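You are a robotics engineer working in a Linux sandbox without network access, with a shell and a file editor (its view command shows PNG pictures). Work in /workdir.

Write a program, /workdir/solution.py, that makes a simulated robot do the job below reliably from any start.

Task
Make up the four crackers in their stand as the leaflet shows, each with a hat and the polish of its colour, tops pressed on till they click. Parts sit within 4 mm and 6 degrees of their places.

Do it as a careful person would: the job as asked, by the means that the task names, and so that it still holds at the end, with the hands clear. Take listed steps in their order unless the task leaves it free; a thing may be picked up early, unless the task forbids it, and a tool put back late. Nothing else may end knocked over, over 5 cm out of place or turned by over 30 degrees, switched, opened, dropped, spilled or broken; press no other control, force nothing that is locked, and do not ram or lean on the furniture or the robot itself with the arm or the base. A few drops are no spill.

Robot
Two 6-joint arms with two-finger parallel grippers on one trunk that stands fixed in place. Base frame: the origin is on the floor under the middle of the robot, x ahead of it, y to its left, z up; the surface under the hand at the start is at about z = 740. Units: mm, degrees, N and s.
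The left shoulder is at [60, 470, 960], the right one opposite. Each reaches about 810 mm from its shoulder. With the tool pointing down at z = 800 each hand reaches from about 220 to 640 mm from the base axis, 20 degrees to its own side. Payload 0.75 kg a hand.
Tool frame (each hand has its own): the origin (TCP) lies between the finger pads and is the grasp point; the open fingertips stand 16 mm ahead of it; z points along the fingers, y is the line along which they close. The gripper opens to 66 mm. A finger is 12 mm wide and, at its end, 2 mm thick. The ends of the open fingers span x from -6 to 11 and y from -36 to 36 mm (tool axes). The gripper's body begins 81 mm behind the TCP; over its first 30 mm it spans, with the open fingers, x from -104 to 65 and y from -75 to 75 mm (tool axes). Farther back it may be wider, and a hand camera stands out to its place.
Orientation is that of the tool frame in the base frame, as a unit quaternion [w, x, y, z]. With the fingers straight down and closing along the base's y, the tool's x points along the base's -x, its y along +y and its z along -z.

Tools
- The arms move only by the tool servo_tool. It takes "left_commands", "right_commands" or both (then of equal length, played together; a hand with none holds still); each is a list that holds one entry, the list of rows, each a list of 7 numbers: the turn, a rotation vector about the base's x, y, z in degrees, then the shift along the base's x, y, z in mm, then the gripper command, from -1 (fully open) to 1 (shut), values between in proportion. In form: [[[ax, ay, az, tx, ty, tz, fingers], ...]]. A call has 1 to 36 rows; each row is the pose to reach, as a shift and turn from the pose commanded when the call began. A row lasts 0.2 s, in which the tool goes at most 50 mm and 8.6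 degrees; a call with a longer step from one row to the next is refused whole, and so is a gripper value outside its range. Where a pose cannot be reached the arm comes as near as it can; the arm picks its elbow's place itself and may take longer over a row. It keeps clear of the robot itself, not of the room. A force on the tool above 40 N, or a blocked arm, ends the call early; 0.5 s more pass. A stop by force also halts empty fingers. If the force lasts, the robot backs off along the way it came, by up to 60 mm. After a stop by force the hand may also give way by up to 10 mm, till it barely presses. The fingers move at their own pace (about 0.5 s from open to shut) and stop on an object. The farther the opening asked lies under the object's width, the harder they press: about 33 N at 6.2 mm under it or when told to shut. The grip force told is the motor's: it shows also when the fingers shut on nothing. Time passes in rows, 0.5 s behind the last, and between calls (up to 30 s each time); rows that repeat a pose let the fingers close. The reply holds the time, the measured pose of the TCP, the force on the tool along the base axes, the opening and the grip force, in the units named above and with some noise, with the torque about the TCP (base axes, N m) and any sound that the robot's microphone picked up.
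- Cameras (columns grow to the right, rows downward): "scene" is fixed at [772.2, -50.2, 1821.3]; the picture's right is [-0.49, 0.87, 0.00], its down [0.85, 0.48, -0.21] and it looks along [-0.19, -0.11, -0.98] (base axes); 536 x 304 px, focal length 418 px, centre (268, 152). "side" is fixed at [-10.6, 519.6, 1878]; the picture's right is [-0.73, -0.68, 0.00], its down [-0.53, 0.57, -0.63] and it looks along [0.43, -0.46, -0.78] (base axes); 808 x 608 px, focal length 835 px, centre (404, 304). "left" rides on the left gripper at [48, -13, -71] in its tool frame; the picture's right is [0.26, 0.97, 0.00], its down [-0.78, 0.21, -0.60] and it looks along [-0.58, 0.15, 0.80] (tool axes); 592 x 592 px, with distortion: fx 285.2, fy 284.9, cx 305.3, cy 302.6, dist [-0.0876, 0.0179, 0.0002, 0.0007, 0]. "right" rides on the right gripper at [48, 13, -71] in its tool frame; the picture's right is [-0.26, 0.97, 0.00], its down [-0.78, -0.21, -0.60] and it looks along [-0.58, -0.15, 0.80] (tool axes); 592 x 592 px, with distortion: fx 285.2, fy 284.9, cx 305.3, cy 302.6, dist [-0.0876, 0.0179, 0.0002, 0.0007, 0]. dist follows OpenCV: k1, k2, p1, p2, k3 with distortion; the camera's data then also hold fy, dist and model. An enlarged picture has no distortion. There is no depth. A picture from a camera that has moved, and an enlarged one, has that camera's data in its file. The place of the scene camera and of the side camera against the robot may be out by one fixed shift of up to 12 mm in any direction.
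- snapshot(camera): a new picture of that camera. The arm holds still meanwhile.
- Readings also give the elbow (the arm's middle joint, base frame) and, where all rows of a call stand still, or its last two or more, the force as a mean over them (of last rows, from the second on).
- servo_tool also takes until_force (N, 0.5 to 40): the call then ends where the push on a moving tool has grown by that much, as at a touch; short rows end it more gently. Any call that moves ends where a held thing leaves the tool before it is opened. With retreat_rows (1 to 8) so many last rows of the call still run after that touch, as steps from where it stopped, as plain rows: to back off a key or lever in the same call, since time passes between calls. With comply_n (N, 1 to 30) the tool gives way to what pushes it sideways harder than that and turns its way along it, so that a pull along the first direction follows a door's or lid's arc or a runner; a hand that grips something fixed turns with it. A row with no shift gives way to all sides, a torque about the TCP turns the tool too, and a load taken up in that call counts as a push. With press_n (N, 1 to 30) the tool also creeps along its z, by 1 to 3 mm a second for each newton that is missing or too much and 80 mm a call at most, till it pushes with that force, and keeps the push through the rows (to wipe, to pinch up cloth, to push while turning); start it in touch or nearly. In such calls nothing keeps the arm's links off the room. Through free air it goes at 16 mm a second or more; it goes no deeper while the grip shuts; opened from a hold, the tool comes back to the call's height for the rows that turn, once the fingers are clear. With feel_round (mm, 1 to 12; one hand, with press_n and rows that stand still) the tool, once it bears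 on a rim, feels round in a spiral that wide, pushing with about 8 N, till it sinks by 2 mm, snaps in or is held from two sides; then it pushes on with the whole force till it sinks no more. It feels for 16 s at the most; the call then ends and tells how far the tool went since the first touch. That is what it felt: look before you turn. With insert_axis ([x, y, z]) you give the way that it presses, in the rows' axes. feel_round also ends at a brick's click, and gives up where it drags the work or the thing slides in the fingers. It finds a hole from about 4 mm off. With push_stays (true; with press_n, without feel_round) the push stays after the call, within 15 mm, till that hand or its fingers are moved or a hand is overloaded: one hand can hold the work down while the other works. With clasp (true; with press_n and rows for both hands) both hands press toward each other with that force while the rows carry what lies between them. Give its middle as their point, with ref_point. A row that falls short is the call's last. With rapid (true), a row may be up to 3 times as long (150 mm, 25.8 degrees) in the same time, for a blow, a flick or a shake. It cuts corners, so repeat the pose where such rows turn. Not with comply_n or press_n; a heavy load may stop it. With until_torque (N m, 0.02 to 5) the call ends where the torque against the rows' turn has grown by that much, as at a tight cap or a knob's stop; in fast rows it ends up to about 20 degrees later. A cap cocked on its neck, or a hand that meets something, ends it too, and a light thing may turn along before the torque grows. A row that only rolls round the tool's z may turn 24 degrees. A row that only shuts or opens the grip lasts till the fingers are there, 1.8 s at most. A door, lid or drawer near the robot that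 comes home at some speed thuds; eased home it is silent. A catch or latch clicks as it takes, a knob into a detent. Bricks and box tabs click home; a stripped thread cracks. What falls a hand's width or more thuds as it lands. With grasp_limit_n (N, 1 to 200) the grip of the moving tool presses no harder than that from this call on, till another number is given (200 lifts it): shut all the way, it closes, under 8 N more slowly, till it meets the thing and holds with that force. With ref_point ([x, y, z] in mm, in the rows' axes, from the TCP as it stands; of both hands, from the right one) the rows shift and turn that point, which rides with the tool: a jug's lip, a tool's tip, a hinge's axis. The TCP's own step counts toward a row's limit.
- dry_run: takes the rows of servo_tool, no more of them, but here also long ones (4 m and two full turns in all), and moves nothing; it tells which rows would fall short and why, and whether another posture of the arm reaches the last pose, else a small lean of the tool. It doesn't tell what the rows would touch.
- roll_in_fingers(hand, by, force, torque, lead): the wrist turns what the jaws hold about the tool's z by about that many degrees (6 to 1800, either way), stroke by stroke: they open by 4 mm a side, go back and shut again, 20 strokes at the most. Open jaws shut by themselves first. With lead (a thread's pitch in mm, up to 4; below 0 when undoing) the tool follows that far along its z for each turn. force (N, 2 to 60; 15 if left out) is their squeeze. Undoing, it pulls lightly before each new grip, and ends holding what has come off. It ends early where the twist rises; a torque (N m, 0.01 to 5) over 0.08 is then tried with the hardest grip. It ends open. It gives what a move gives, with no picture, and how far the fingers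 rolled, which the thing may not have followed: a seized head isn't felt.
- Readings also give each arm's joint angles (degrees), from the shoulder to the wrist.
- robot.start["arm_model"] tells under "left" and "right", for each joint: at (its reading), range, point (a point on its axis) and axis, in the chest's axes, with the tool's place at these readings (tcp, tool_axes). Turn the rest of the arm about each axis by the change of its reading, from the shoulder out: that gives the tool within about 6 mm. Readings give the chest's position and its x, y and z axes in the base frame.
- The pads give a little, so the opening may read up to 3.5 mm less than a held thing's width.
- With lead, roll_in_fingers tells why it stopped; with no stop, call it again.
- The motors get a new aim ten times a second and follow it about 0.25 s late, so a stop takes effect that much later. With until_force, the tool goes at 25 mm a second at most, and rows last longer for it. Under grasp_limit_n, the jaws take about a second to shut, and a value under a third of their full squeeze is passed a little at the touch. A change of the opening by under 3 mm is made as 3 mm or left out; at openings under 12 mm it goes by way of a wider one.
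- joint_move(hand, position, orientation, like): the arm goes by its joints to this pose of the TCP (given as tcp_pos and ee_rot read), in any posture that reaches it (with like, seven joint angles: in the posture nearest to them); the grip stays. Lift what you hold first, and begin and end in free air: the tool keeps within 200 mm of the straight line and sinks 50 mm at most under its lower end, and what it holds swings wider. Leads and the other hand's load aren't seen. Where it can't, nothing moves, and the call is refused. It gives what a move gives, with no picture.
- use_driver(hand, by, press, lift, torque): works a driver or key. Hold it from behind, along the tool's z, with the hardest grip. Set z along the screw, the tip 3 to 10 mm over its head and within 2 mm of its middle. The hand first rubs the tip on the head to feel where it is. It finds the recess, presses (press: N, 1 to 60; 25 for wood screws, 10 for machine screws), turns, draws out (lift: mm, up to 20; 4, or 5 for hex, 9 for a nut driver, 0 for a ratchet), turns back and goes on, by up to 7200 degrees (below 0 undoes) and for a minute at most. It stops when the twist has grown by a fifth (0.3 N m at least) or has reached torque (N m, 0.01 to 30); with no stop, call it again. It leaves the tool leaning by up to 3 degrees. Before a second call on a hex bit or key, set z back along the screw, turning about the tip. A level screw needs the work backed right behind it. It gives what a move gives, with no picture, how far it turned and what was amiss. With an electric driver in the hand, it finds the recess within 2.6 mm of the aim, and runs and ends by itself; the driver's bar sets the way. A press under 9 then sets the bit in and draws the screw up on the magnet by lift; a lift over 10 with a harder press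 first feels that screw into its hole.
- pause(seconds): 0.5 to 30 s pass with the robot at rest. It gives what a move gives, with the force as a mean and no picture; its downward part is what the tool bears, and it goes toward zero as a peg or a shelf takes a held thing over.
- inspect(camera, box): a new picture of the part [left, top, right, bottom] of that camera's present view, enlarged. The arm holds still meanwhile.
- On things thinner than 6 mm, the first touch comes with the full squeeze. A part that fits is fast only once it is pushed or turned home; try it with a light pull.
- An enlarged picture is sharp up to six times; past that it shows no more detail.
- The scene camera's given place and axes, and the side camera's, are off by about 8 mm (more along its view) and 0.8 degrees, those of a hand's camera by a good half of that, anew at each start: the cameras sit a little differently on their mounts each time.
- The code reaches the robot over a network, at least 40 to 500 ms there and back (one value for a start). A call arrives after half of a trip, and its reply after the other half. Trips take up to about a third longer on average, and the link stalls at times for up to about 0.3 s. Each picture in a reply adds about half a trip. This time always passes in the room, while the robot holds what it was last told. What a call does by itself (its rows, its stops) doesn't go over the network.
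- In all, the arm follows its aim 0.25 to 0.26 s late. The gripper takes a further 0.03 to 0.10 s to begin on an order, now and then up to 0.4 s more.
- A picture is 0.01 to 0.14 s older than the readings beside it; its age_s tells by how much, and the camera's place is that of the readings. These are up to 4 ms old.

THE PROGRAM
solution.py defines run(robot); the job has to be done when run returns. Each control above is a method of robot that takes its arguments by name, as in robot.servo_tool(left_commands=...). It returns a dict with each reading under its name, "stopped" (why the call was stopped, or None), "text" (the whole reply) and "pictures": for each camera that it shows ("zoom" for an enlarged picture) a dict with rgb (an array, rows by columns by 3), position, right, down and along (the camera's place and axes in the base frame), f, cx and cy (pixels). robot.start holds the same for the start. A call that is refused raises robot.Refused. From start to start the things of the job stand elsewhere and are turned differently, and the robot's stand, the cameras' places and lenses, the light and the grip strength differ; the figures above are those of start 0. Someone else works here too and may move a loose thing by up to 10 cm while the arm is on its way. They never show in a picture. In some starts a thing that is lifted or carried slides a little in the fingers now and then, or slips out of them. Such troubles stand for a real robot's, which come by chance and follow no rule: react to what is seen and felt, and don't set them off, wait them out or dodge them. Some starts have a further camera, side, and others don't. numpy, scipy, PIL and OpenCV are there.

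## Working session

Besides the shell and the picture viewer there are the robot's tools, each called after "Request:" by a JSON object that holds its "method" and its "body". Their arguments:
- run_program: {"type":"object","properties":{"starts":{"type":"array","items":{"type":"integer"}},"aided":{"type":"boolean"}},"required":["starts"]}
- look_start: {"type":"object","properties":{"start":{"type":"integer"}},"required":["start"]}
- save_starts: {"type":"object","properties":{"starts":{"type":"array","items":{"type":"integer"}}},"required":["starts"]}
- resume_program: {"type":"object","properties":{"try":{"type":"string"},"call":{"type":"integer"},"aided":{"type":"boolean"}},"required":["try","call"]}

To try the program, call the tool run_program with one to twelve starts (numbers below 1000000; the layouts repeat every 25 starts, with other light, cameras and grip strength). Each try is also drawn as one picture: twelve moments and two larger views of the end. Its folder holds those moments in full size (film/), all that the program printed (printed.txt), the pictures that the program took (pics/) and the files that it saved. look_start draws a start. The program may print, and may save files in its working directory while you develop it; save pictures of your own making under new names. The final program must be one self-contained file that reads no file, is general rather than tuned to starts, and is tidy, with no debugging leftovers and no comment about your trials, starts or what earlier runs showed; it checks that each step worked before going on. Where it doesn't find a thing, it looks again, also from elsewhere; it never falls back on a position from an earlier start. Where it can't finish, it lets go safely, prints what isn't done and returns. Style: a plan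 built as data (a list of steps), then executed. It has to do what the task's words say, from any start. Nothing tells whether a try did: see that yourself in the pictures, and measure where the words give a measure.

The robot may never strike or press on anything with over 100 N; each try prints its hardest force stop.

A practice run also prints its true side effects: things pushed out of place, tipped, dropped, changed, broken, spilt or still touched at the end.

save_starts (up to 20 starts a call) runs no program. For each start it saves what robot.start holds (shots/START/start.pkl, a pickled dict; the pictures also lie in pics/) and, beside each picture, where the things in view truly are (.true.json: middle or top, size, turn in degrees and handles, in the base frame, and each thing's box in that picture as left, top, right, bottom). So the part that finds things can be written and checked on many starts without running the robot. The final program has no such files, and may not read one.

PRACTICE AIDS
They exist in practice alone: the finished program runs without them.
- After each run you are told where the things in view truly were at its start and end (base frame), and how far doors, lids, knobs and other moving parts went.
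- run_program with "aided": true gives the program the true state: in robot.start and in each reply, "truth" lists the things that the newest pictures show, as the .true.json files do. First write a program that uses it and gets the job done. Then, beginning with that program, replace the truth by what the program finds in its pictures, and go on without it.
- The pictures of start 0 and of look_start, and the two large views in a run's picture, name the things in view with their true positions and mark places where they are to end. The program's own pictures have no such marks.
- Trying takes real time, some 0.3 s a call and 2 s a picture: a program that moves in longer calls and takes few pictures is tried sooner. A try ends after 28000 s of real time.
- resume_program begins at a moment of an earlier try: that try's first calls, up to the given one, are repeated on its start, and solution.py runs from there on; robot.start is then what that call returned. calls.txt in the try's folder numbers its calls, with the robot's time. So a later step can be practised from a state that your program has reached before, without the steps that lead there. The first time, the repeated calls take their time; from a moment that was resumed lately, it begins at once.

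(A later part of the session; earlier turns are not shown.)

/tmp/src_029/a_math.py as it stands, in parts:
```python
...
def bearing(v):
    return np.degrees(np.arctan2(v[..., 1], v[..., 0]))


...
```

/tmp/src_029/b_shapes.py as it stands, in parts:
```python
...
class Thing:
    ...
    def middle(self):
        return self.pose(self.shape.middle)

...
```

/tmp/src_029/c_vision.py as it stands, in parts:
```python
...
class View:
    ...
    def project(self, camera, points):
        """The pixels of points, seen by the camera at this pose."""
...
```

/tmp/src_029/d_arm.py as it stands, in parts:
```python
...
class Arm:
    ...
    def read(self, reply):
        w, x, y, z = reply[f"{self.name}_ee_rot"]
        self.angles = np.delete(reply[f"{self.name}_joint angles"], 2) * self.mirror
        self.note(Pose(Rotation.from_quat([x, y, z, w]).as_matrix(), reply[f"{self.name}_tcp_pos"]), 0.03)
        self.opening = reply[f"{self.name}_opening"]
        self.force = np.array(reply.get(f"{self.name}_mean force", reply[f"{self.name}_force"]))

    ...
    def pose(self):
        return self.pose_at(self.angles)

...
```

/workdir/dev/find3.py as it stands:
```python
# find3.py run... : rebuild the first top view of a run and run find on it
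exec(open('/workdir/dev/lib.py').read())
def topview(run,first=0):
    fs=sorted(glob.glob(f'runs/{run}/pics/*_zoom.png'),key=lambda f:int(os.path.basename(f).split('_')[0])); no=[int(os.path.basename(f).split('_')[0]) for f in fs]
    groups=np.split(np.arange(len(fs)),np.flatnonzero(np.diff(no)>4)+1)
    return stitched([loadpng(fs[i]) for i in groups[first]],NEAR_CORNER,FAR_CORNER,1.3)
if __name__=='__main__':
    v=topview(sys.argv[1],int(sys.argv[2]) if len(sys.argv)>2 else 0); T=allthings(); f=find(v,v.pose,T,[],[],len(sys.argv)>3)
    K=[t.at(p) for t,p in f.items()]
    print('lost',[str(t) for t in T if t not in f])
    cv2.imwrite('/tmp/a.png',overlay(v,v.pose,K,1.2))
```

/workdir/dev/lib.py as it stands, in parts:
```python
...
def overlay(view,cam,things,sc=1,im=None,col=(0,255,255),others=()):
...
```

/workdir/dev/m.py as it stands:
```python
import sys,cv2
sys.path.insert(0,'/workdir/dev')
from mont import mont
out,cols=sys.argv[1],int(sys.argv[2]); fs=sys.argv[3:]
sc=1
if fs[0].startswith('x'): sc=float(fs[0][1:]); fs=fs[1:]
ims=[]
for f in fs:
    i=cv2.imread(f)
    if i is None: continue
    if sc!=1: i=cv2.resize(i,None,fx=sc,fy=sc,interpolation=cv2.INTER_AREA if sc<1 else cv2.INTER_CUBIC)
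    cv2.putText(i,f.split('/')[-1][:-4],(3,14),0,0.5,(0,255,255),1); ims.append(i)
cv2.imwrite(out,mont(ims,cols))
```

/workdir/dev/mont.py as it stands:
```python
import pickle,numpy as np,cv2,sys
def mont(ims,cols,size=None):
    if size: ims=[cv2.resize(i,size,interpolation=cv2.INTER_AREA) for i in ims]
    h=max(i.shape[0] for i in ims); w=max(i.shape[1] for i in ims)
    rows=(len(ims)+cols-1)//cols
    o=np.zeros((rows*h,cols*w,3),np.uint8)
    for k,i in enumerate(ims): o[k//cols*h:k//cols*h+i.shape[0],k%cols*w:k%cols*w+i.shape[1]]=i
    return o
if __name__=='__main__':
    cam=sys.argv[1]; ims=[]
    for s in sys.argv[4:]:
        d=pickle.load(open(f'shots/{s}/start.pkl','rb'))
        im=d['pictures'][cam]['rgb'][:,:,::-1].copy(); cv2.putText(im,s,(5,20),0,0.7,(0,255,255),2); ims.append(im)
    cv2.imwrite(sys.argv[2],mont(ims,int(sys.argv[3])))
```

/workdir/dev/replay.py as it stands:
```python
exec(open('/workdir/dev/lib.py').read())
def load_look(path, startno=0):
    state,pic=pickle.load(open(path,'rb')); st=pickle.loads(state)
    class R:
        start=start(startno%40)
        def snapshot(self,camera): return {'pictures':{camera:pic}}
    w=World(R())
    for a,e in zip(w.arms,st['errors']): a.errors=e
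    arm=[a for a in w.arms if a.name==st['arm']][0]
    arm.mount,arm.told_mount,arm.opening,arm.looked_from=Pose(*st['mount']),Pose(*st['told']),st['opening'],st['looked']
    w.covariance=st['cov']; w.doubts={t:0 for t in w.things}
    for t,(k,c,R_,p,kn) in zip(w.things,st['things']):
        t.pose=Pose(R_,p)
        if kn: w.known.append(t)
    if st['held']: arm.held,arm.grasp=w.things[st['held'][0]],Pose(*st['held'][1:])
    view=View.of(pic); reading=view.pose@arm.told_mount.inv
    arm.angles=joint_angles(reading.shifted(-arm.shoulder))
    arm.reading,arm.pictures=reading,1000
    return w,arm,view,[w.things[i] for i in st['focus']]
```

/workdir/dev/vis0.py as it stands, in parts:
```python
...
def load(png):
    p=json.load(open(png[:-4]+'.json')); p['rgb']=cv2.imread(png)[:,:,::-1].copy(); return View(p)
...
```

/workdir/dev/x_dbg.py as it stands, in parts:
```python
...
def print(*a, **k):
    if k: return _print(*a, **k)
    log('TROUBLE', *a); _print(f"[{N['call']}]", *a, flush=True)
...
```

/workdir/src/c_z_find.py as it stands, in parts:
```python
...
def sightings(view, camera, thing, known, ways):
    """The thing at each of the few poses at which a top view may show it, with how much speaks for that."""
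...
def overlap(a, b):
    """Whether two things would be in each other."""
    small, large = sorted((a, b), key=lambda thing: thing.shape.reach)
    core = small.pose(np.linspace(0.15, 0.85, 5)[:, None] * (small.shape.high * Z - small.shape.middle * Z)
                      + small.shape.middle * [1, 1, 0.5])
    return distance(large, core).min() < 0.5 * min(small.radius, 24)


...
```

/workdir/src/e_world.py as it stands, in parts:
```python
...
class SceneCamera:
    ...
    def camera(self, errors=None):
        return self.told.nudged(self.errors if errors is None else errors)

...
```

```bash
cd /workdir; awk -F'[][]' '$2>=619 && $2<=770' runs/031_start141/log.txt | grep -E "take|FOUND|REFUTE|TROUBLE|CHECK|grt|tour" | cut -c1-200 | head -50; echo;  awk -F'[][]' '$2>=106 && $2<=215' runs/031_start133/log.txt | grep -E "take|FOUND|REFUTE|TROUBLE|CHECK|look_into|tour|set_down|grip|gob" | cut -c1-200 | head -40
```

```text
[619] TROUBLE fit the top of the green cracker: dropped on purpose
[634] FOUND scene 2s green top [ 491.3 -258.8  763.4] tilt 90;
[634] tour [] t=1384
[651] REFUTE blue top [ 468.5 -336.6  764.2] tilt 90
[651] FOUND hand 5s blue top [ 457.1 -337.5  763.4] tilt 90;
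[651] hover CHECK 18 419 ['blue top'] t=1423
[653] take green top [ 490.9 -256.6  763.8] right tilt 90 bite 14 cost 10.0 to [261.  -60.  763.4] t=1433
[655]    look r 0.5s jump [ 0.1 -0.3 -0.4] grt:24 | grt moved [ 0.5  0.1 -0.6] at [ 435.  -237.5  763.7] ax [ 54.3 -18.4]
[655] REFUTE green top [ 490.9 -256.5  763.8] tilt 90
[655] TROUBLE fit the top of the green cracker: green top is not where it was
[670] FOUND scene 2s green top [ 491.  -258.6  763.4] tilt 90;
[670] tour [] t=1453
[687] take green top [ 490.8 -257.5  763.7] right tilt 100 bite 14 cost 10.4 to [291.   30.  763.4] t=1490
[689]    look r 0.3s jump [ 0.3 -0.3 -1. ] grt:25 | grt moved [-0.6 -0.9 -0.8] at [ 436.  -238.5  763.6] ax [ 53.6 -20.4]
[691]    look r 0.3s jump [ 0.1 -0.4 -0.4] grt:25 | grt moved [ 0.1  0.4 -0.7] at [ 436.1 -238.4  763.7] ax [ 53.5 -20.4]
[693]    look r 0.4s jump [-0.3 -0.2  0.3] grt:17 blt:15 | grt moved [-0.2  0.3  0.2] at [ 436.1 -238.4  763.7] ax [ 53.5 -20.4]
[693] REFUTE green top [ 491.2 -259.4  764.1] tilt 90
[693] TROUBLE fit the top of the green cracker: green top is not where it was
[708] FOUND scene 2s green top [ 490.9 -258.7  763.4] tilt 90;
[708] tour [] t=1520
[725] take green top [ 490.9 -256.9  763.8] right tilt 100 bite 14 cost 9.7 to [276.   75.  763.4] t=1560
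[727]    look r 0.5s jump [-0.1 -0.1 -1.2] grt:25 | grt moved [ 0.  -0.3 -1.2] at [ 435.3 -236.9  763.6] ax [ 53.9 -19.4]
[727] REFUTE green top [ 490.8 -256.9  763.8] tilt 90
[727] TROUBLE fit the top of the green cracker: green top is not where it was
[742] FOUND scene 2s green top [ 486.7 -250.6  783.9] tilt 78;
[742] tour [] t=1580
[759]    look r 0.4s jump [ 0.2 -0.6  0.4] grt:17 blp:30
[759] hover CHECK 27 480 ['green top'] t=1613
[761]    look r 0.4s jump [-0.3 -0.2  0. ] grt:22 blp:30 | grt moved [-0.2  0.2  0. ] at [ 432.1 -236.   767.9] ax [ 54.  -15.7]
[761] REFUTE green top [ 487.7 -252.2  779.1] tilt 79
[761] tour ['green top'] t=1616
[766] FOUND hand 6s green top [ 423.5 -206.2  798. ] tilt 52;

[106]    grip 0 12 -> 0.2 ff 0.0
[106] TROUBLE fit the base of the gold cracker: dropped on purpose
[111]    grip 18.2 200 -> 18.1 ff 0.1
[120] FOUND scene 3s gold base [ 490.  -255.8  796.4] tilt 156;
[120] tour [] t=305
[131]    look r 0.3s jump [ 0.  -0.1  0.8] gob:11
[131] REFUTE gold base [ 492.6 -257.5  796. ] tilt 152
[133] FOUND hand 14s gold base [ 513.4 -252.1  792.5] tilt 126;
[137] take gold base [ 520.5 -253.8  783.4] right tilt 83 bite 95 cost 12.2 to [ 290. -165.  740.] t=368
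[140]    look r 0.2s jump [0.4 0.1 0.1] gob:37 | gob moved [ 0.3  0.1 -0.7] at [ 557.2 -233.1  813. ] ax [-40.6 -22.7]
[142]    look r 0.2s jump [ 0.6 -0.3  0.4] gob:34 | gob moved [-0.4 -0.7 -0.5] at [ 557.1 -233.2  813.1] ax [-40.8 -22.8]
[144]    look r 0.2s jump [ 0.6 -0.   0.1] gob:33 | gob moved [-0.4 -0.3 -0.6] at [ 557.1 -233.2  813.1] ax [-40.9 -22.8]
[145]    grip 0 12 -> 45.8 ff 9.9
[147]    look r 3.4s jump [ 0.3 -0.7  0.5] gob:30 | grasp d [-0.5 -1.9  1.4 -0.1  0.8 -1. ] end [ 557.2 -231.9  844.9]
[147] set_down [ 290. -165.  740.] [-0. -0.  1.] t=393
[147] TROUBLE fit the base of the gold cracker: the right arm has no free way
[152]    look r 3.8s jump [ 0.4 -0.5  0.5] gob:29 | grasp d [-0.4 -0.1  0.7  0.  -0.8 -0.1] end [ 556.3 -232.3  844.4]
[162] set_down [ 425. -315.  740.] [-0. -0.  1.] t=434
[164]    look r 2.5s jump [-0.5 -0.4  0.5] gob:33 | grasp d [-0.1  0.1  0.3  0.  -0.3  0. ] end [ 424.9 -315.3  774.1]
[166]    look r 2.9s jump [-0.5  0.6  0.6] gob:31 | grasp d [-0.2  0.1  0.4 -0.  -0.4  0. ] end [ 423.5 -313.   754.1]
[168]    grip 62 200 -> 61.7 ff 0.0
[170]    look r 0.5s jump [-0.3  0.2  0.7] gob:21 | gob moved [ 0.8 -0.7 -0.3] at [ 425. -315.  740.] ax [-0. -0.]
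[170] REFUTE gold base [ 425. -315.  791.] tilt 0
[170] TROUBLE fit the base of the gold cracker: gold base is not where it was
[183] FOUND scene 6s gold base [ 423.6 -312.7  791. ] tilt 180;
[183] tour [] t=487
[200] take gold base [ 423.6 -312.4  791. ] right tilt 130 bite 77 flip cost 11.7 to [ 264.5 -134.2  764. ] t=529
[202]    look r 0.3s jump [-0.1  0.4 -0.3] gob:65 grt:30 | gob moved [-0.9  0.4  1.1] at [ 422.3 -311.3  841.8] ax [ 0.1 -0.1]
[204]    look r 0.2s jump [-1.2  0.1  0.1] gob:54 | gob moved [ 0.7 -0.8 -0.7] at [ 422.5 -311.2  841.8] ax [ 0.1 -0.2]
[206]    look r 0.3s jump [-0.9  0.5  0.3] gob:49 | gob moved [ 0.9 -0.2 -0.7] at [ 422.7 -311.3  841.8] ax [ 0.1 -0.3]
[207]    grip 0 12 -> 45.5 ff 10.6
[209]    look r 0.3s jump [-0.6  0.1  0.6] gob:48 | grasp d [ 0.2 -0.5 -0.1  0.  -0.2 -0.2] end [ 421.5 -310.8  873.2]
[209] set_down [ 264.5 -134.2  764. ] [0.5 0.9 0. ] t=547
[212]    look r 0.2s jump [-0.5 -0.2  0.1] gob:55 | grasp d [ 0.  -0.  -0.  -0.1  0.2 -0. ] end [ 264.5 -133.4  800.6]
[214]    look r 0.2s jump [0.8 0.  0.7] gob:58 | grasp d [-0.1  0.   0.1 -0.1  0.1 -0. ] end [ 265.5 -133.9  778. ]
```

```bash
cd /workdir; cat > /tmp/t.py <<'EOF'
__name__='x'
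exec(open('/workdir/dev/find3.py').read()); exec(open('/workdir/dev/replay.py').read())
fit_mount=lambda v,m,o:(m,1)
run,k,look,name=sys.argv[1],int(sys.argv[2]),int(sys.argv[3]),sys.argv[4]
w,arm,view,_=load_look(f'runs/{run}/L{look:04d}.pkl',int(run.split('start')[1]))
v=topview(run,k); w.scene.told=v.pose
w.scene.errors=pickle.load(open([f for f in sorted(glob.glob(f'runs/{run}/S*.pkl')) if int(f[-8:-4])<look][-1],'rb'))['scene']; cam=w.scene.camera()
th=[t for t in w.things if str(t)==name][0]; known=[t for t in w.known if t is not th]
u=v.project(cam,th.middle).astype(int)*3; im=overlay(v,cam,w.known,3); cv2.imwrite(f'/tmp/s{look}.png',im[max(u[1]-296,0):u[1]+296,u[0]-296:u[0]+296])
for ways in (resting_ways,fallen_ways):
    for seen,sc in sorted(sightings(v,cam,th,known,ways),key=lambda x:-x[1])[:5]:
        print(ways.__name__,f"{seen.middle.round()} tilt {seen.tilt:.0f} az {bearing(seen.pose.axis):.0f} score {sc:.1f}",[str(o) for o in known if overlap(seen,o)])
EOF
python /tmp/t.py 031_start141 6 636 "green top"; python /tmp/t.py 031_start133 1 122 "gold base"; python dev/m.py /tmp/a.png 2 /tmp/s636.png runs/031_start141/L0655.jpg /tmp/s122.png runs/031_start133/L0140.jpg; grep -c survey runs/031_start141/log.txt; grep survey runs/031_start141/log.txt | cut -c1-30 | tr '\n' ' '
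```

```text
resting_ways [ 491. -259.  763.] tilt 90 az -20 score 11.1 []
resting_ways [ 492. -259.  763.] tilt 90 az 160 score 3.4 []
fallen_ways [ 460. -237.  797.] tilt 34 az 133 score 7.2 []
fallen_ways [ 454. -233.  804.] tilt 164 az -105 score 6.2 []
fallen_ways [ 452. -232.  804.] tilt 163 az -90 score 6.2 []
fallen_ways [ 458. -233.  805.] tilt 146 az -45 score 5.6 []
fallen_ways [ 447. -229.  803.] tilt 159 az -62 score 5.5 []
resting_ways [ 530. -261.  764.] tilt 90 az 12 score 3.8 ['the stand']
fallen_ways [ 527. -254.  782.] tilt 56 az 29 score 11.0 ['the stand']
fallen_ways [ 524. -249.  792.] tilt 56 az 30 score 10.5 ['the stand']
fallen_ways [ 528. -253.  782.] tilt 103 az 7 score 4.7 ['the stand']
fallen_ways [ 490. -256.  796.] tilt 155 az -65 score 4.1 []
fallen_ways [ 497. -254.  796.] tilt 156 az -83 score 3.1 []
10
[11] survey 20s lost [] [126] survey 12s lost [] [282] survey 6s lost [] [429] survey 2s lost [] [487] survey 1s lost [] [634] survey 4s lost [] [670] survey 3s lost [] [708] survey 3s lost [] [742] survey 4s lost [] [911] survey 1s lost [] 
```

View /tmp/a.png

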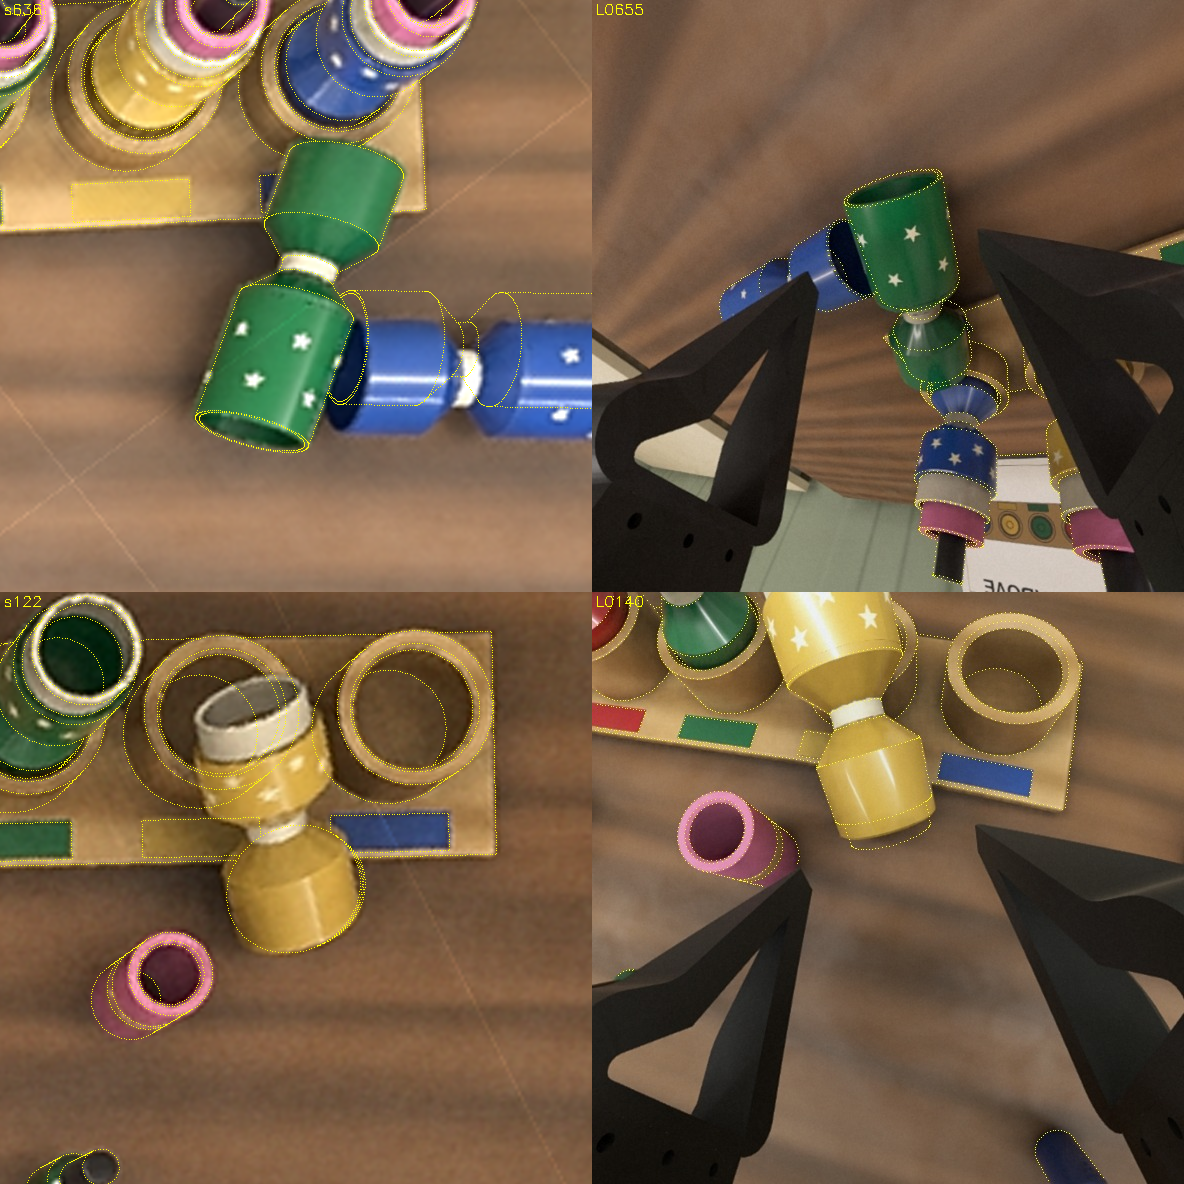

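```bash
cd /workdir && wc -l src/*.py && ls dev runs | head -100
```

```text
   89 src/a_math.py
  200 src/b_shapes.py
  292 src/c_vision.py
  133 src/c_z_find.py
  227 src/d_arm.py
  187 src/e_world.py
  209 src/f_plan.py
  130 src/g_crackers.py
  404 src/h_job.py
 1871 total
dev:
base0.py
bias.py
build.sh
calib.py
cols.py
ctl1.py
dims.py
dims2.py
extra0.pkl
extra13.pkl
fall1.py
find1.py
find2.py
find3.py
find4.py
fing.py
fmask.py
g1.png
g2.png
held1.py
held2.py
held3.py
held4.py
held5.py
hsv2.py
hsvstat.py
hy.py
kin.pkl
kin1.py
kin2.py
lay.py
leaf.py
lib.py
m.py
m1.png
m2.png
m3.png
mont.py
ov.sh
plan1.py
plan2.py
plot.py
pres.py
pres2.py
ramp2.py
replay.py
sag.pkl
sag.py
src_029
sub.py
sure.py
survey.py
survey.txt
verd.py
vis0.py
x_ctl.py
x_dbg.py
x_drop.py
x_drop2.py
x_hys.py
x_probe.py
x_ramp.py
x_t1.py
zoom.py

runs:
002_start1
004_start0
005_start0
005_start2
006_start0
006_start3
007_start0
007_start11
008_start2
009_start2
010_start0
011_start1
011_start10
012_start1
013_start1
014_start1
015_start0
015_start3
016_start0
016_start3
017_start3
018_start0
018_start3
019_start0
019_start3
020_start0
020_start3
021_start1
022_start0
022_start3
023_start0
023_start3
024_start0
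```

```bash
cd /workdir && cat src/e_world.py
```

```text
# ---------------------------------------------------------------------------- what is believed

MISSING = 0.25  # a thing with a smaller share of its edges in the picture is not where it was believed


class SceneCamera:
    """The fixed camera over the table, used through enlarged pictures joined into one top view."""

    SPREAD, GRAIN = np.array([7, 7, 9, 0.7, 0.7, 0.5]), 1.3

    def __init__(self, robot):
        self.robot, self.whole = robot, View.of(robot.start["pictures"]["scene"])
        self.errors, self.told = np.zeros(6), None

    def camera(self, errors=None):
        return self.told.nudged(self.errors if errors is None else errors)

    def nudge(self, change):
        self.errors = self.errors + change

    def top_view(self):
        whole = self.whole
        zoom = np.clip((whole.pose.p[2] - TABLE) / whole.focal[0] / self.GRAIN, 1.5, 6)
        size = (whole.size / zoom).astype(int)
        starts = [np.linspace(0, full - part, int(np.ceil(full / (part - 3)))) for full, part in zip(whole.size, size)]
        table = np.stack(np.meshgrid(*np.linspace(NEAR_CORNER + 70, FAR_CORNER - 170, 40).T, [TABLE]), -1)
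        pixels = whole.project(whole.pose, table.reshape(-1, 3))
        tiles = [View.of(self.robot.inspect(camera="scene", box=[*map(int, (*corner, *(corner + size)))])["pictures"]["zoom"])
                 for corner in np.array(list(itertools.product(*starts)), int)
                 if ((pixels > corner + 2) & (pixels < corner + size - 2)).all(1).any()]
        view = stitched(tiles, NEAR_CORNER, FAR_CORNER, self.GRAIN)
        self.told = view.pose
        return view


class World:
    """The things on the table and the errors of the arms and the camera, as one Kalman filter."""

    def __init__(self, robot):
        self.scene = SceneCamera(robot)
        self.arms = [Arm(robot, "left", 1), Arm(robot, "right", -1)]
        self.stand = Thing("stand", WOOD, Pose())
        self.things = [Thing("leaflet", CREAM, Pose()), self.stand]
        self.things += [Thing(kind, PINK if kind == "hat" else colour, Pose()) for kind in PARTS for colour in COLOURS]
        self.known, self.refuted, self.rows, spreads = [], [], {}, []
        self.doubts = {}  # how many looks in a row have missed each thing; a new belief starts with one
        self.stirred = False  # whether things may have fallen
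        for item in (*self.arms, self.scene, *self.things):
            spread = getattr(item, "SPREAD", np.ones(6))
            self.rows[item] = np.arange(len(spread)) + len(spreads)
            spreads.extend(spread)
        self.covariance = np.diag(np.square(spreads))

    @property
    def lost(self):
        return [thing for thing in self.things if thing not in self.known and all(thing is not arm.held for arm in self.arms)]

    def around(self, *things):
        return [other for other in self.known if other not in things]

    def loosen(self, item, spread):
        self.covariance[self.rows[item], self.rows[item]] += np.square(spread)

    def put(self, thing, pose, spread):
        """Believes the thing to be at this pose, whatever was believed of it before."""
        thing.pose, self.known, self.doubts[thing] = pose, self.around(thing) + [thing], 1
        self.covariance[self.rows[thing]] = self.covariance[:, self.rows[thing]] = 0
        self.loosen(thing, spread)

    def forget(self, *things):
        self.known = self.around(*things)

    def refute(self, thing):
        """Forgets a thing that a close look does not show where it was believed."""
        self.refuted.append(thing.at(thing.pose))
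        self.forget(thing)

    def absorb(self, source, view, things, riders=()):
        """Corrects the beliefs by a picture. Gives how well it shows each thing that is in full view."""
        camera, count = source.camera(), len(source.errors)
        reads = np.zeros((6 + 6 * len(things), len(self.covariance)))
        reads[:6, self.rows[source]] = np.transpose([camera.twist_to(source.camera(source.errors + 0.01 * e)) / 0.01
                                                     for e in np.eye(count)])
        reads[6:, np.concatenate([self.rows[thing] for thing in things])] = np.eye(6 * len(things))
        prior = reads @ self.covariance @ reads.T
        others, spread = self.around(*things), np.sqrt(np.diag(prior))
        doubt = length(spread[:3]) + np.radians(length(spread[3:6])) * length(things[0].middle - camera.p)
        start = camera
        if doubt > 5 and source is not self.scene:
            sight, _ = search(view, camera, things, [*others, *riders], min(2.5 * doubt, 70), 3)
            start = Fit(view, camera, things, prior, others, 5, Pose(sight.T @ camera.R, camera.p), riders).camera
        fit = Fit(view, camera, things, prior, others, 2, start, riders)
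        verdict = {thing: match for thing, match, seen in zip(things, fit.match, fit.seen) if seen >= 30}
        agreeing = [thing for thing in things if verdict.get(thing, 1) > MISSING]
        if not any(thing in verdict for thing in agreeing):
            return verdict
        if len(agreeing) < len(things):
            return verdict | self.absorb(source, view, agreeing, riders)
        gain = self.covariance @ reads.T @ np.linalg.inv(prior)
        self.covariance -= gain @ (prior - fit.covariance) @ gain.T
        self.covariance = (self.covariance + self.covariance.T) / 2
        for item, rows in self.rows.items():
            item.nudge(gain[rows] @ fit.twists)
        return verdict

    def seek(self, view, camera, loose):
        """Looks for the lost things in a top view that places them within so many mm. Gives those that it finds."""
        riders = [rider for arm in self.arms for rider in arm.riders()]
        found = find(view, camera, self.lost, [*self.known, *riders], self.refuted, self.stirred)
        for thing, pose in found.items():
            self.put(thing, pose, resting_spread(thing.at(pose), loose))
        return list(found)

    def survey(self, covered):
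        """With the scene camera: forgets what has left its place, and looks for all that is lost."""
        view = self.scene.top_view()
        for thing in self.around(*covered):
            fit = fit_alone(view, self.scene.camera(), thing, resting_spread(thing, 3), self.around(thing))
            if fit.seen[0] >= 30 and fit.overall < 0.2:
                self.forget(thing)
        if self.stand not in self.known:
            self.forget(*covered)
        if self.seek(view, self.scene.camera(), 30):
            self.absorb(self.scene, view, self.known)

    def look(self, arm, focus=()):
        """Takes a picture with the hand's camera and corrects the beliefs. Gives how well it shows each thing."""
        view = arm.snapshot()
        self.loosen(arm, Arm.WOBBLE * min(1, 0.3 + np.abs(arm.angles - arm.looked_from).max() / 20))
        arm.looked_from = arm.angles
        verdict = {arm.held: self.refit_held(arm, view)} if arm.held else {}
        verdict |= self.absorb_nearest(arm, view, focus)
        if verdict and np.median(list(verdict.values())) > MISSING:
            self.doubts |= {thing: (self.doubts[thing] + 1) * (match < MISSING) for thing, match in verdict.items()}
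        return verdict

    def scan(self, arm, loose):
        """With a hand's camera: forgets the loose things that it keeps missing, and looks for all that is lost."""
        self.look(arm)
        for thing in loose:
            if self.doubts[thing] > 1:
                self.refute(thing)
        if self.lost:
            level = stitched([View(arm.view.image, arm.camera(), arm.view.focal, arm.view.centre, arm.view.distortion)],
                             NEAR_CORNER, FAR_CORNER, SceneCamera.GRAIN)
            found = [thing for thing in self.seek(level, level.pose, 5) if thing.kind != "leaflet"]
            if found:
                self.absorb_nearest(arm, arm.view, found)

    def absorb_nearest(self, arm, view, focus):
        camera = arm.camera()
        shown = [thing for thing in self.known if thing.kind != "leaflet" and thing not in focus
                 and camera.inv(thing.middle)[2] > 20 and length(thing.middle - camera.p) < 600
                 and view.holds(view.project(camera, thing.middle), -60 if thing is self.stand else 0)]
        things = [*focus, *sorted(shown, key=lambda thing: length(thing.middle - camera.p) - thing.shape.reach)][:9]
        for thing in things:
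            self.loosen(thing, resting_spread(thing, 0.2) * [1, 1, 0.1, 0.1, 0.1, 1])
        return self.absorb(arm, view, things, arm.riders()) if things else {}

    def height_of(self, arm, thing):
        """Looks how far a part is above where it is believed: 0 if it is about there, None if it is not to be seen."""
        self.look(arm, [thing])
        fits = [fit_alone(arm.view, arm.camera(), thing.at(thing.pose.shifted(height * Z)), [1.5, 1.5, 2, 1.5, 1.5, 0.1],
                          [*self.around(thing), *arm.riders()]) for height in range(0, 40, 4)]
        best = max(fits, key=lambda fit: fit.merit)
        if fits[0].seen[0] < 30 or fits[0].match[0] > max(MISSING, best.match[0] - 0.1):
            return 0
        height = best.things[0].pose.p[2] - thing.pose.p[2]
        return None if best.match[0] < 0.35 else height * (height > 3.5)

    def refit_held(self, arm, view):
        """Finds how the held part lies in the fingers. Gives how well the picture shows it there."""
        around = [fingers(Pose(), arm.opening), *[thing.at(arm.pose.inv @ thing.pose) for thing in self.known]]
        fits = []
        for slide, pivot in sorted(itertools.product((0, -15, 15, -30, 30), range(-90, 91, 15)), key=length):
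            fits.append(fit_gripped(view, arm.mount, arm.held.at(slipped(arm.grasp, slide, 0, pivot)), around))
            best = max(fits, key=lambda fit: fit.merit)
            if best.merit > 7 - length([slide, pivot]) / 20:
                break
        if fits[0].seen[0] < 150 and (best.seen[0] < 150 or best.merit < 4):
            return 1  # it is hidden in its host
        if best.merit < 2:
            return 0
        arm.grasp = best.things[0].pose
        return best.match[0]
```

```bash
cd /workdir && cat src/a_math.py src/b_shapes.py
```

```text
import itertools
from contextlib import suppress
from dataclasses import dataclass, replace
from functools import cached_property

import cv2
import numpy as np
from scipy.spatial import ConvexHull
from scipy.spatial.transform import Rotation

# ------------------------------------------------------------------------------------ geometry

X, Y, Z = np.eye(3)


def unit(v):
    return v / np.maximum(np.linalg.norm(v, axis=-1, keepdims=True), 1e-9)


def length(v):
    return np.linalg.norm(v, axis=-1)


def turn(vector):
    """The rotation matrix of a rotation vector in degrees."""
    return cv2.Rodrigues(np.radians(np.asarray(vector, float)))[0]


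def turn_of(matrix):
    """The rotation vector, in degrees, of a rotation matrix."""
    return Rotation.from_matrix(matrix).as_rotvec(degrees=True)


def about(axis, degrees):
    """The rotation matrices of any array of angles about one axis."""
    angle, cross = np.radians(degrees)[..., None, None], np.cross(np.eye(3), axis)
    return np.eye(3) + np.sin(angle) * cross + (1 - np.cos(angle)) * (cross @ cross)


def angle_between(a, b):
    return np.degrees(np.arctan2(length(np.cross(a, b)), np.sum(a * b, -1)))


def swing(a, b):
    """The shortest rotation that takes direction a to direction b."""
    return turn(unit(np.cross(a, b) + 1e-8 * X) * angle_between(a, b))


def heading(degrees):
    return about(Z, degrees) @ X


def bearing(v):
    return np.degrees(np.arctan2(v[..., 1], v[..., 0]))


class Pose:
    """A rigid motion, or an array of them: rotation matrix R and position p."""

    def __init__(self, R=None, p=(0, 0, 0)):
        self.R = np.eye(3) if R is None else np.asarray(R, float)
        self.p = np.zeros(self.R.shape[:-1]) + p

    def __matmul__(self, other):
        return Pose(self.R @ other.R, (self.R @ other.p[..., None])[..., 0] + self.p)

    def __getitem__(self, index):
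        return Pose(self.R[index], self.p[index])

    def __call__(self, points):
        return np.asarray(points, float) @ self.R.swapaxes(-1, -2) + (self.p[..., None, :] if self.p.ndim > 1 else self.p)

    @property
    def inv(self):
        return Pose(self.R.swapaxes(-1, -2)) @ Pose(p=-self.p)

    @property
    def axis(self):
        return self.R[..., 2]

    def shifted(self, by):
        return Pose(self.R, self.p + by)

    def nudged(self, twist):
        """Shifted by twist[:3] and turned about its own origin by twist[3:]."""
        return Pose(turn(twist[3:]) @ self.R, self.p + twist[:3])

    def twist_to(self, other):
        return np.r_[other.p - self.p, turn_of(other.R @ self.R.T)]


# -------------------------------------------------------------------------------------- shapes

NOTHING, RED, GREEN, GOLD, BLUE, PINK, CREAM, SILVER, BLACK, WOOD, OWN = range(11)
COLOURS = {RED: "red", GREEN: "green", GOLD: "gold", BLUE: "blue"}
PARTS = ("base", "hat", "polish", "top")
TABLE = 740.0


class Lathe:
    """A solid of revolution. Each (radius, height, material) begins a stretch of its profile."""

    def __init__(self, profile, at=(0, 0, 0)):
        self.at = np.array(at, float)
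        self.r, self.h, materials = np.array(profile, float).T
        self.materials = materials[:-1].astype(int)
        r, low, high = self.r.max(), self.h.min(), self.h.max()
        self.corners = self.at + list(itertools.product((-r, r), (-r, r), (low, high)))

    def trace(self, eye, rays):
        """How far each ray goes till it meets the solid, and the material there."""
        (ox, oy, oz), (dx, dy, dz) = eye - self.at, rays.T[:, :, None]
        r0, r1, h0, h1 = self.r[:-1], self.r[1:], self.h[:-1], self.h[1:]
        flat = h0 == h1
        with np.errstate(all="ignore"):
            slope = (r1 - r0) / (h1 - h0)
            r_eye = r0 + slope * (oz - h0)
            a = dx * dx + dy * dy - (slope * dz) ** 2
            b = ox * dx + oy * dy - r_eye * slope * dz
            root = np.sqrt(b * b - a * (ox * ox + oy * oy - r_eye**2))
            t = np.where(flat, (h0 - oz) / dz, np.stack([(-b - root) / a, (-b + root) / a]))
            along = np.where(flat, (np.hypot(ox + t * dx, oy + t * dy) - r0) / (r1 - r0),
                             (oz + t * dz - h0) / (h1 - h0))
            t = np.where((t > 0) & (along >= 0) & (along <= 1), t, np.inf).min(0)
        return t.min(1), self.materials[t.argmin(1)]

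    def edges(self, eye, step):
        """Points and tangents of the rims, and of the contour as seen from the eye."""
        ox, oy, oz = eye - self.at
        points, tangents = [], []
        for r, h in sorted(set(zip(self.r, self.h))):
            if r > 0:
                f = np.linspace(0, 2 * np.pi, max(10, int(2 * np.pi * r / step)), endpoint=False)
                points.append(np.c_[r * np.cos(f), r * np.sin(f), h + 0 * f])
                tangents.append(np.c_[-np.sin(f), np.cos(f), 0 * f])
        for r0, r1, h0, h1 in zip(self.r, self.r[1:], self.h, self.h[1:]):
            if h1 - h0 < 3:
                continue
            cosine = (r0 + (r1 - r0) * (oz - h0) / (h1 - h0)) / max(np.hypot(ox, oy), 1e-6)
            for side in (-1, 1) if abs(cosine) < 1 else ():
                out = heading(np.degrees(np.arctan2(oy, ox) + side * np.arccos(cosine)))
                line = along_line(r0 * out + h0 * Z, r1 * out + h1 * Z, step)
                points.append(line[0])
                tangents.append(line[1])
        return np.vstack(points) + self.at, np.vstack(tangents)


class Hull:
    """A convex solid of one material; lines are the pairs of corners that show as edges."""

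    def __init__(self, corners, material, lines=()):
        self.corners, self.material, self.lines = np.array(corners, float), material, lines
        self.planes = np.unique(ConvexHull(self.corners).equations.round(6), axis=0)

    def trace(self, eye, rays):
        toward = rays @ self.planes[:, :3].T
        with np.errstate(all="ignore"):
            t = -(self.planes[:, :3] @ eye + self.planes[:, 3]) / toward
        enter = np.where(toward < 0, t, -np.inf).max(1)
        leave = np.where(toward > 0, t, np.inf).min(1)
        return np.where((enter > 0) & (enter < leave), enter, np.inf), np.full(len(rays), self.material)

    def edges(self, eye, step):
        lines = [along_line(self.corners[i], self.corners[j], step) for i, j in self.lines]
        return [np.vstack([np.empty((0, 3))] + [line[k] for line in lines]) for k in (0, 1)]


def along_line(a, b, step):
    n = max(2, int(length(b - a) / step))
    return a + np.outer((np.arange(n) + 0.5) / n, b - a), np.tile(unit(b - a), (n, 1))


def slab(low, high, material):
    """A box whose upper face shows its edges."""
    return Hull(list(itertools.product(*zip(low, high))), material, ((1, 3), (3, 7), (7, 5), (5, 1)))


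class Shape:
    def __init__(self, *solids):
        self.solids = solids
        corners = np.vstack([solid.corners for solid in solids])
        self.low, self.high = corners.min(0), corners.max(0)
        self.middle, self.reach = (self.low + self.high) / 2, length(self.high - self.low) / 2


SOCKETS = {colour: np.array([80.0 * i - 120, 7.2, 8.0]) for i, colour in enumerate(COLOURS)}
RING = [(32, 0, WOOD), (32, 26, WOOD), (26.7, 26, WOOD), (24.8, 24, WOOD), (24.8, 0, WOOD)]
SHAPES = {
    "base": Shape(Lathe([(0, 0, OWN), (24, 0, OWN), (24, 31.7, OWN), (11.3, 45, SILVER), (11.3, 51.6, OWN),
                         (24, 63.3, OWN), (24, 88.7, OWN), (20.8, 88.7, SILVER), (20.8, 102, SILVER),
                         (18.3, 102, SILVER), (18.3, 88.3, OWN), (18.3, 66, OWN), (0, 66, OWN)])),
    "top": Shape(Lathe([(0, 52, OWN), (21.8, 52, OWN), (21.8, 0, OWN), (23.4, 0, OWN), (23.4, 55.5, OWN),
                        (11.1, 67.3, SILVER), (11.1, 73.6, OWN), (23.4, 87, OWN), (23.4, 118, OWN),
                        (22.2, 118, OWN), (22.2, 88, OWN), (0, 88, OWN)])),
    "hat": Shape(Lathe([(12.4, 0, PINK), (17.1, 0, PINK), (17.1, 21, GOLD), (17.1, 26.9, PINK), (17.1, 48, PINK),
                        (13.6, 48, PINK), (12.4, 46.8, PINK), (12.4, 0, PINK)])),
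    "polish": Shape(Lathe([(0, 0, OWN), (10, 0, OWN), (11, 1, OWN), (11, 31, OWN), (7.3, 35.5, BLACK), (7.3, 66, BLACK),
                           (0, 66, BLACK)])),
    "stand": Shape(slab((-165, -47.5, 0), (165, 47.5, 8), WOOD),
                   *[Lathe(RING, at) for at in SOCKETS.values()],
                   *[slab((at[0] - 25, -45.5, 8), (at[0] + 25, -29.5, 8.2), colour)
                     for colour, at in SOCKETS.items()]),
    "leaflet": Shape(Hull([(x, y, z) for x, z in ((0, 0), (148, 257), (148, 0)) for y in (-212, 212)], CREAM,
                          ((0, 1), (1, 3), (3, 2), (2, 0)))),
}


@dataclass(eq=False)
class Thing:
    """Something with a shape and a pose. A part's origin is the middle of its lower end."""

    kind: str
    colour: int
    pose: Pose
    shape: Shape = None

    def __post_init__(self):
        self.shape = self.shape or SHAPES[self.kind]

    def __str__(self):
        return f"{COLOURS.get(self.colour, 'the')} {self.kind}"

    @property
    def middle(self):
        return self.pose(self.shape.middle)

    @property
    def height(self):
        return self.shape.high[2]

    @property
    def radius(self):
        return self.shape.high[0]

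    @property
    def tilt(self):
        return angle_between(self.pose.axis, Z)

    @property
    def lying(self):
        return 60 < self.tilt < 120

    def at(self, pose):
        return replace(self, pose=pose)

    def nudge(self, twist):
        self.pose = self.pose.nudged(twist)


def trace(things, eye, rays):
    """How far each ray goes till it meets one of the things, and the material there."""
    far, seen = np.full(len(rays), np.inf), np.full(len(rays), NOTHING)
    for thing in things:
        local_eye, local_rays = thing.pose.inv(eye), rays @ thing.pose.R
        for solid in thing.shape.solids:
            low, high = solid.corners.min(0), solid.corners.max(0)
            offset = (low + high) / 2 - local_eye
            near = np.flatnonzero(offset @ offset - (local_rays @ offset) ** 2 < (high - low) @ (high - low) / 4)
            if len(near):
                t, material = solid.trace(local_eye, local_rays[near])
                first = t < far[near]
                far[near[first]] = t[first]
                seen[near[first]] = np.where(material == OWN, thing.colour, material)[first]
    return far, seen


def distance(thing, points):
    """How far points lie outside a thing, a part counting as a solid cylinder."""
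    local = thing.pose.inv(points)
    if thing.kind == "leaflet":
        planes = thing.shape.solids[0].planes
        return (local @ planes[:, :3].T + planes[:, 3]).max(-1)
    beyond = np.abs(local - thing.shape.middle) - (thing.shape.high - thing.shape.middle)
    if thing.kind in PARTS:
        beyond = np.stack([np.hypot(local[..., 0], local[..., 1]) - thing.radius, beyond[..., 2]], -1)
    return length(np.maximum(beyond, 0)) + np.minimum(beyond.max(-1), 0)


# The corners of a finger in the tool's frame, with y counted from half the opening.
FINGER = np.array([(-2, 0.07, 16), (10, 0.17, 16), (7.74, 2.49, 16), (-21.63, 5.39, -40), (18.55, 24.09, -36),
                   (-28, 7, -58), (26, 7, -58), (22, 31, -53), (-20, 31, -53)])
FINGER_ROOT = np.array([(x, y, z) for x, z in ((18, -37), (26, -43), (30, -75), (-30, -75), (-28, -56)) for y in (8, 31)])
FINGER_EDGES = ((0, 1), (0, 3), (2, 4))
BITE = np.array([3.0, 0, 8])  # the point between the pads that goes on a part's axis


def fingers(tool, opening):
    return Thing("fingers", BLACK, tool, Shape(*[Hull((corners + opening / 2 * Y) * [1, side, 1], BLACK)
                                                 for corners in (FINGER, FINGER_ROOT) for side in (1, -1)]))
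```

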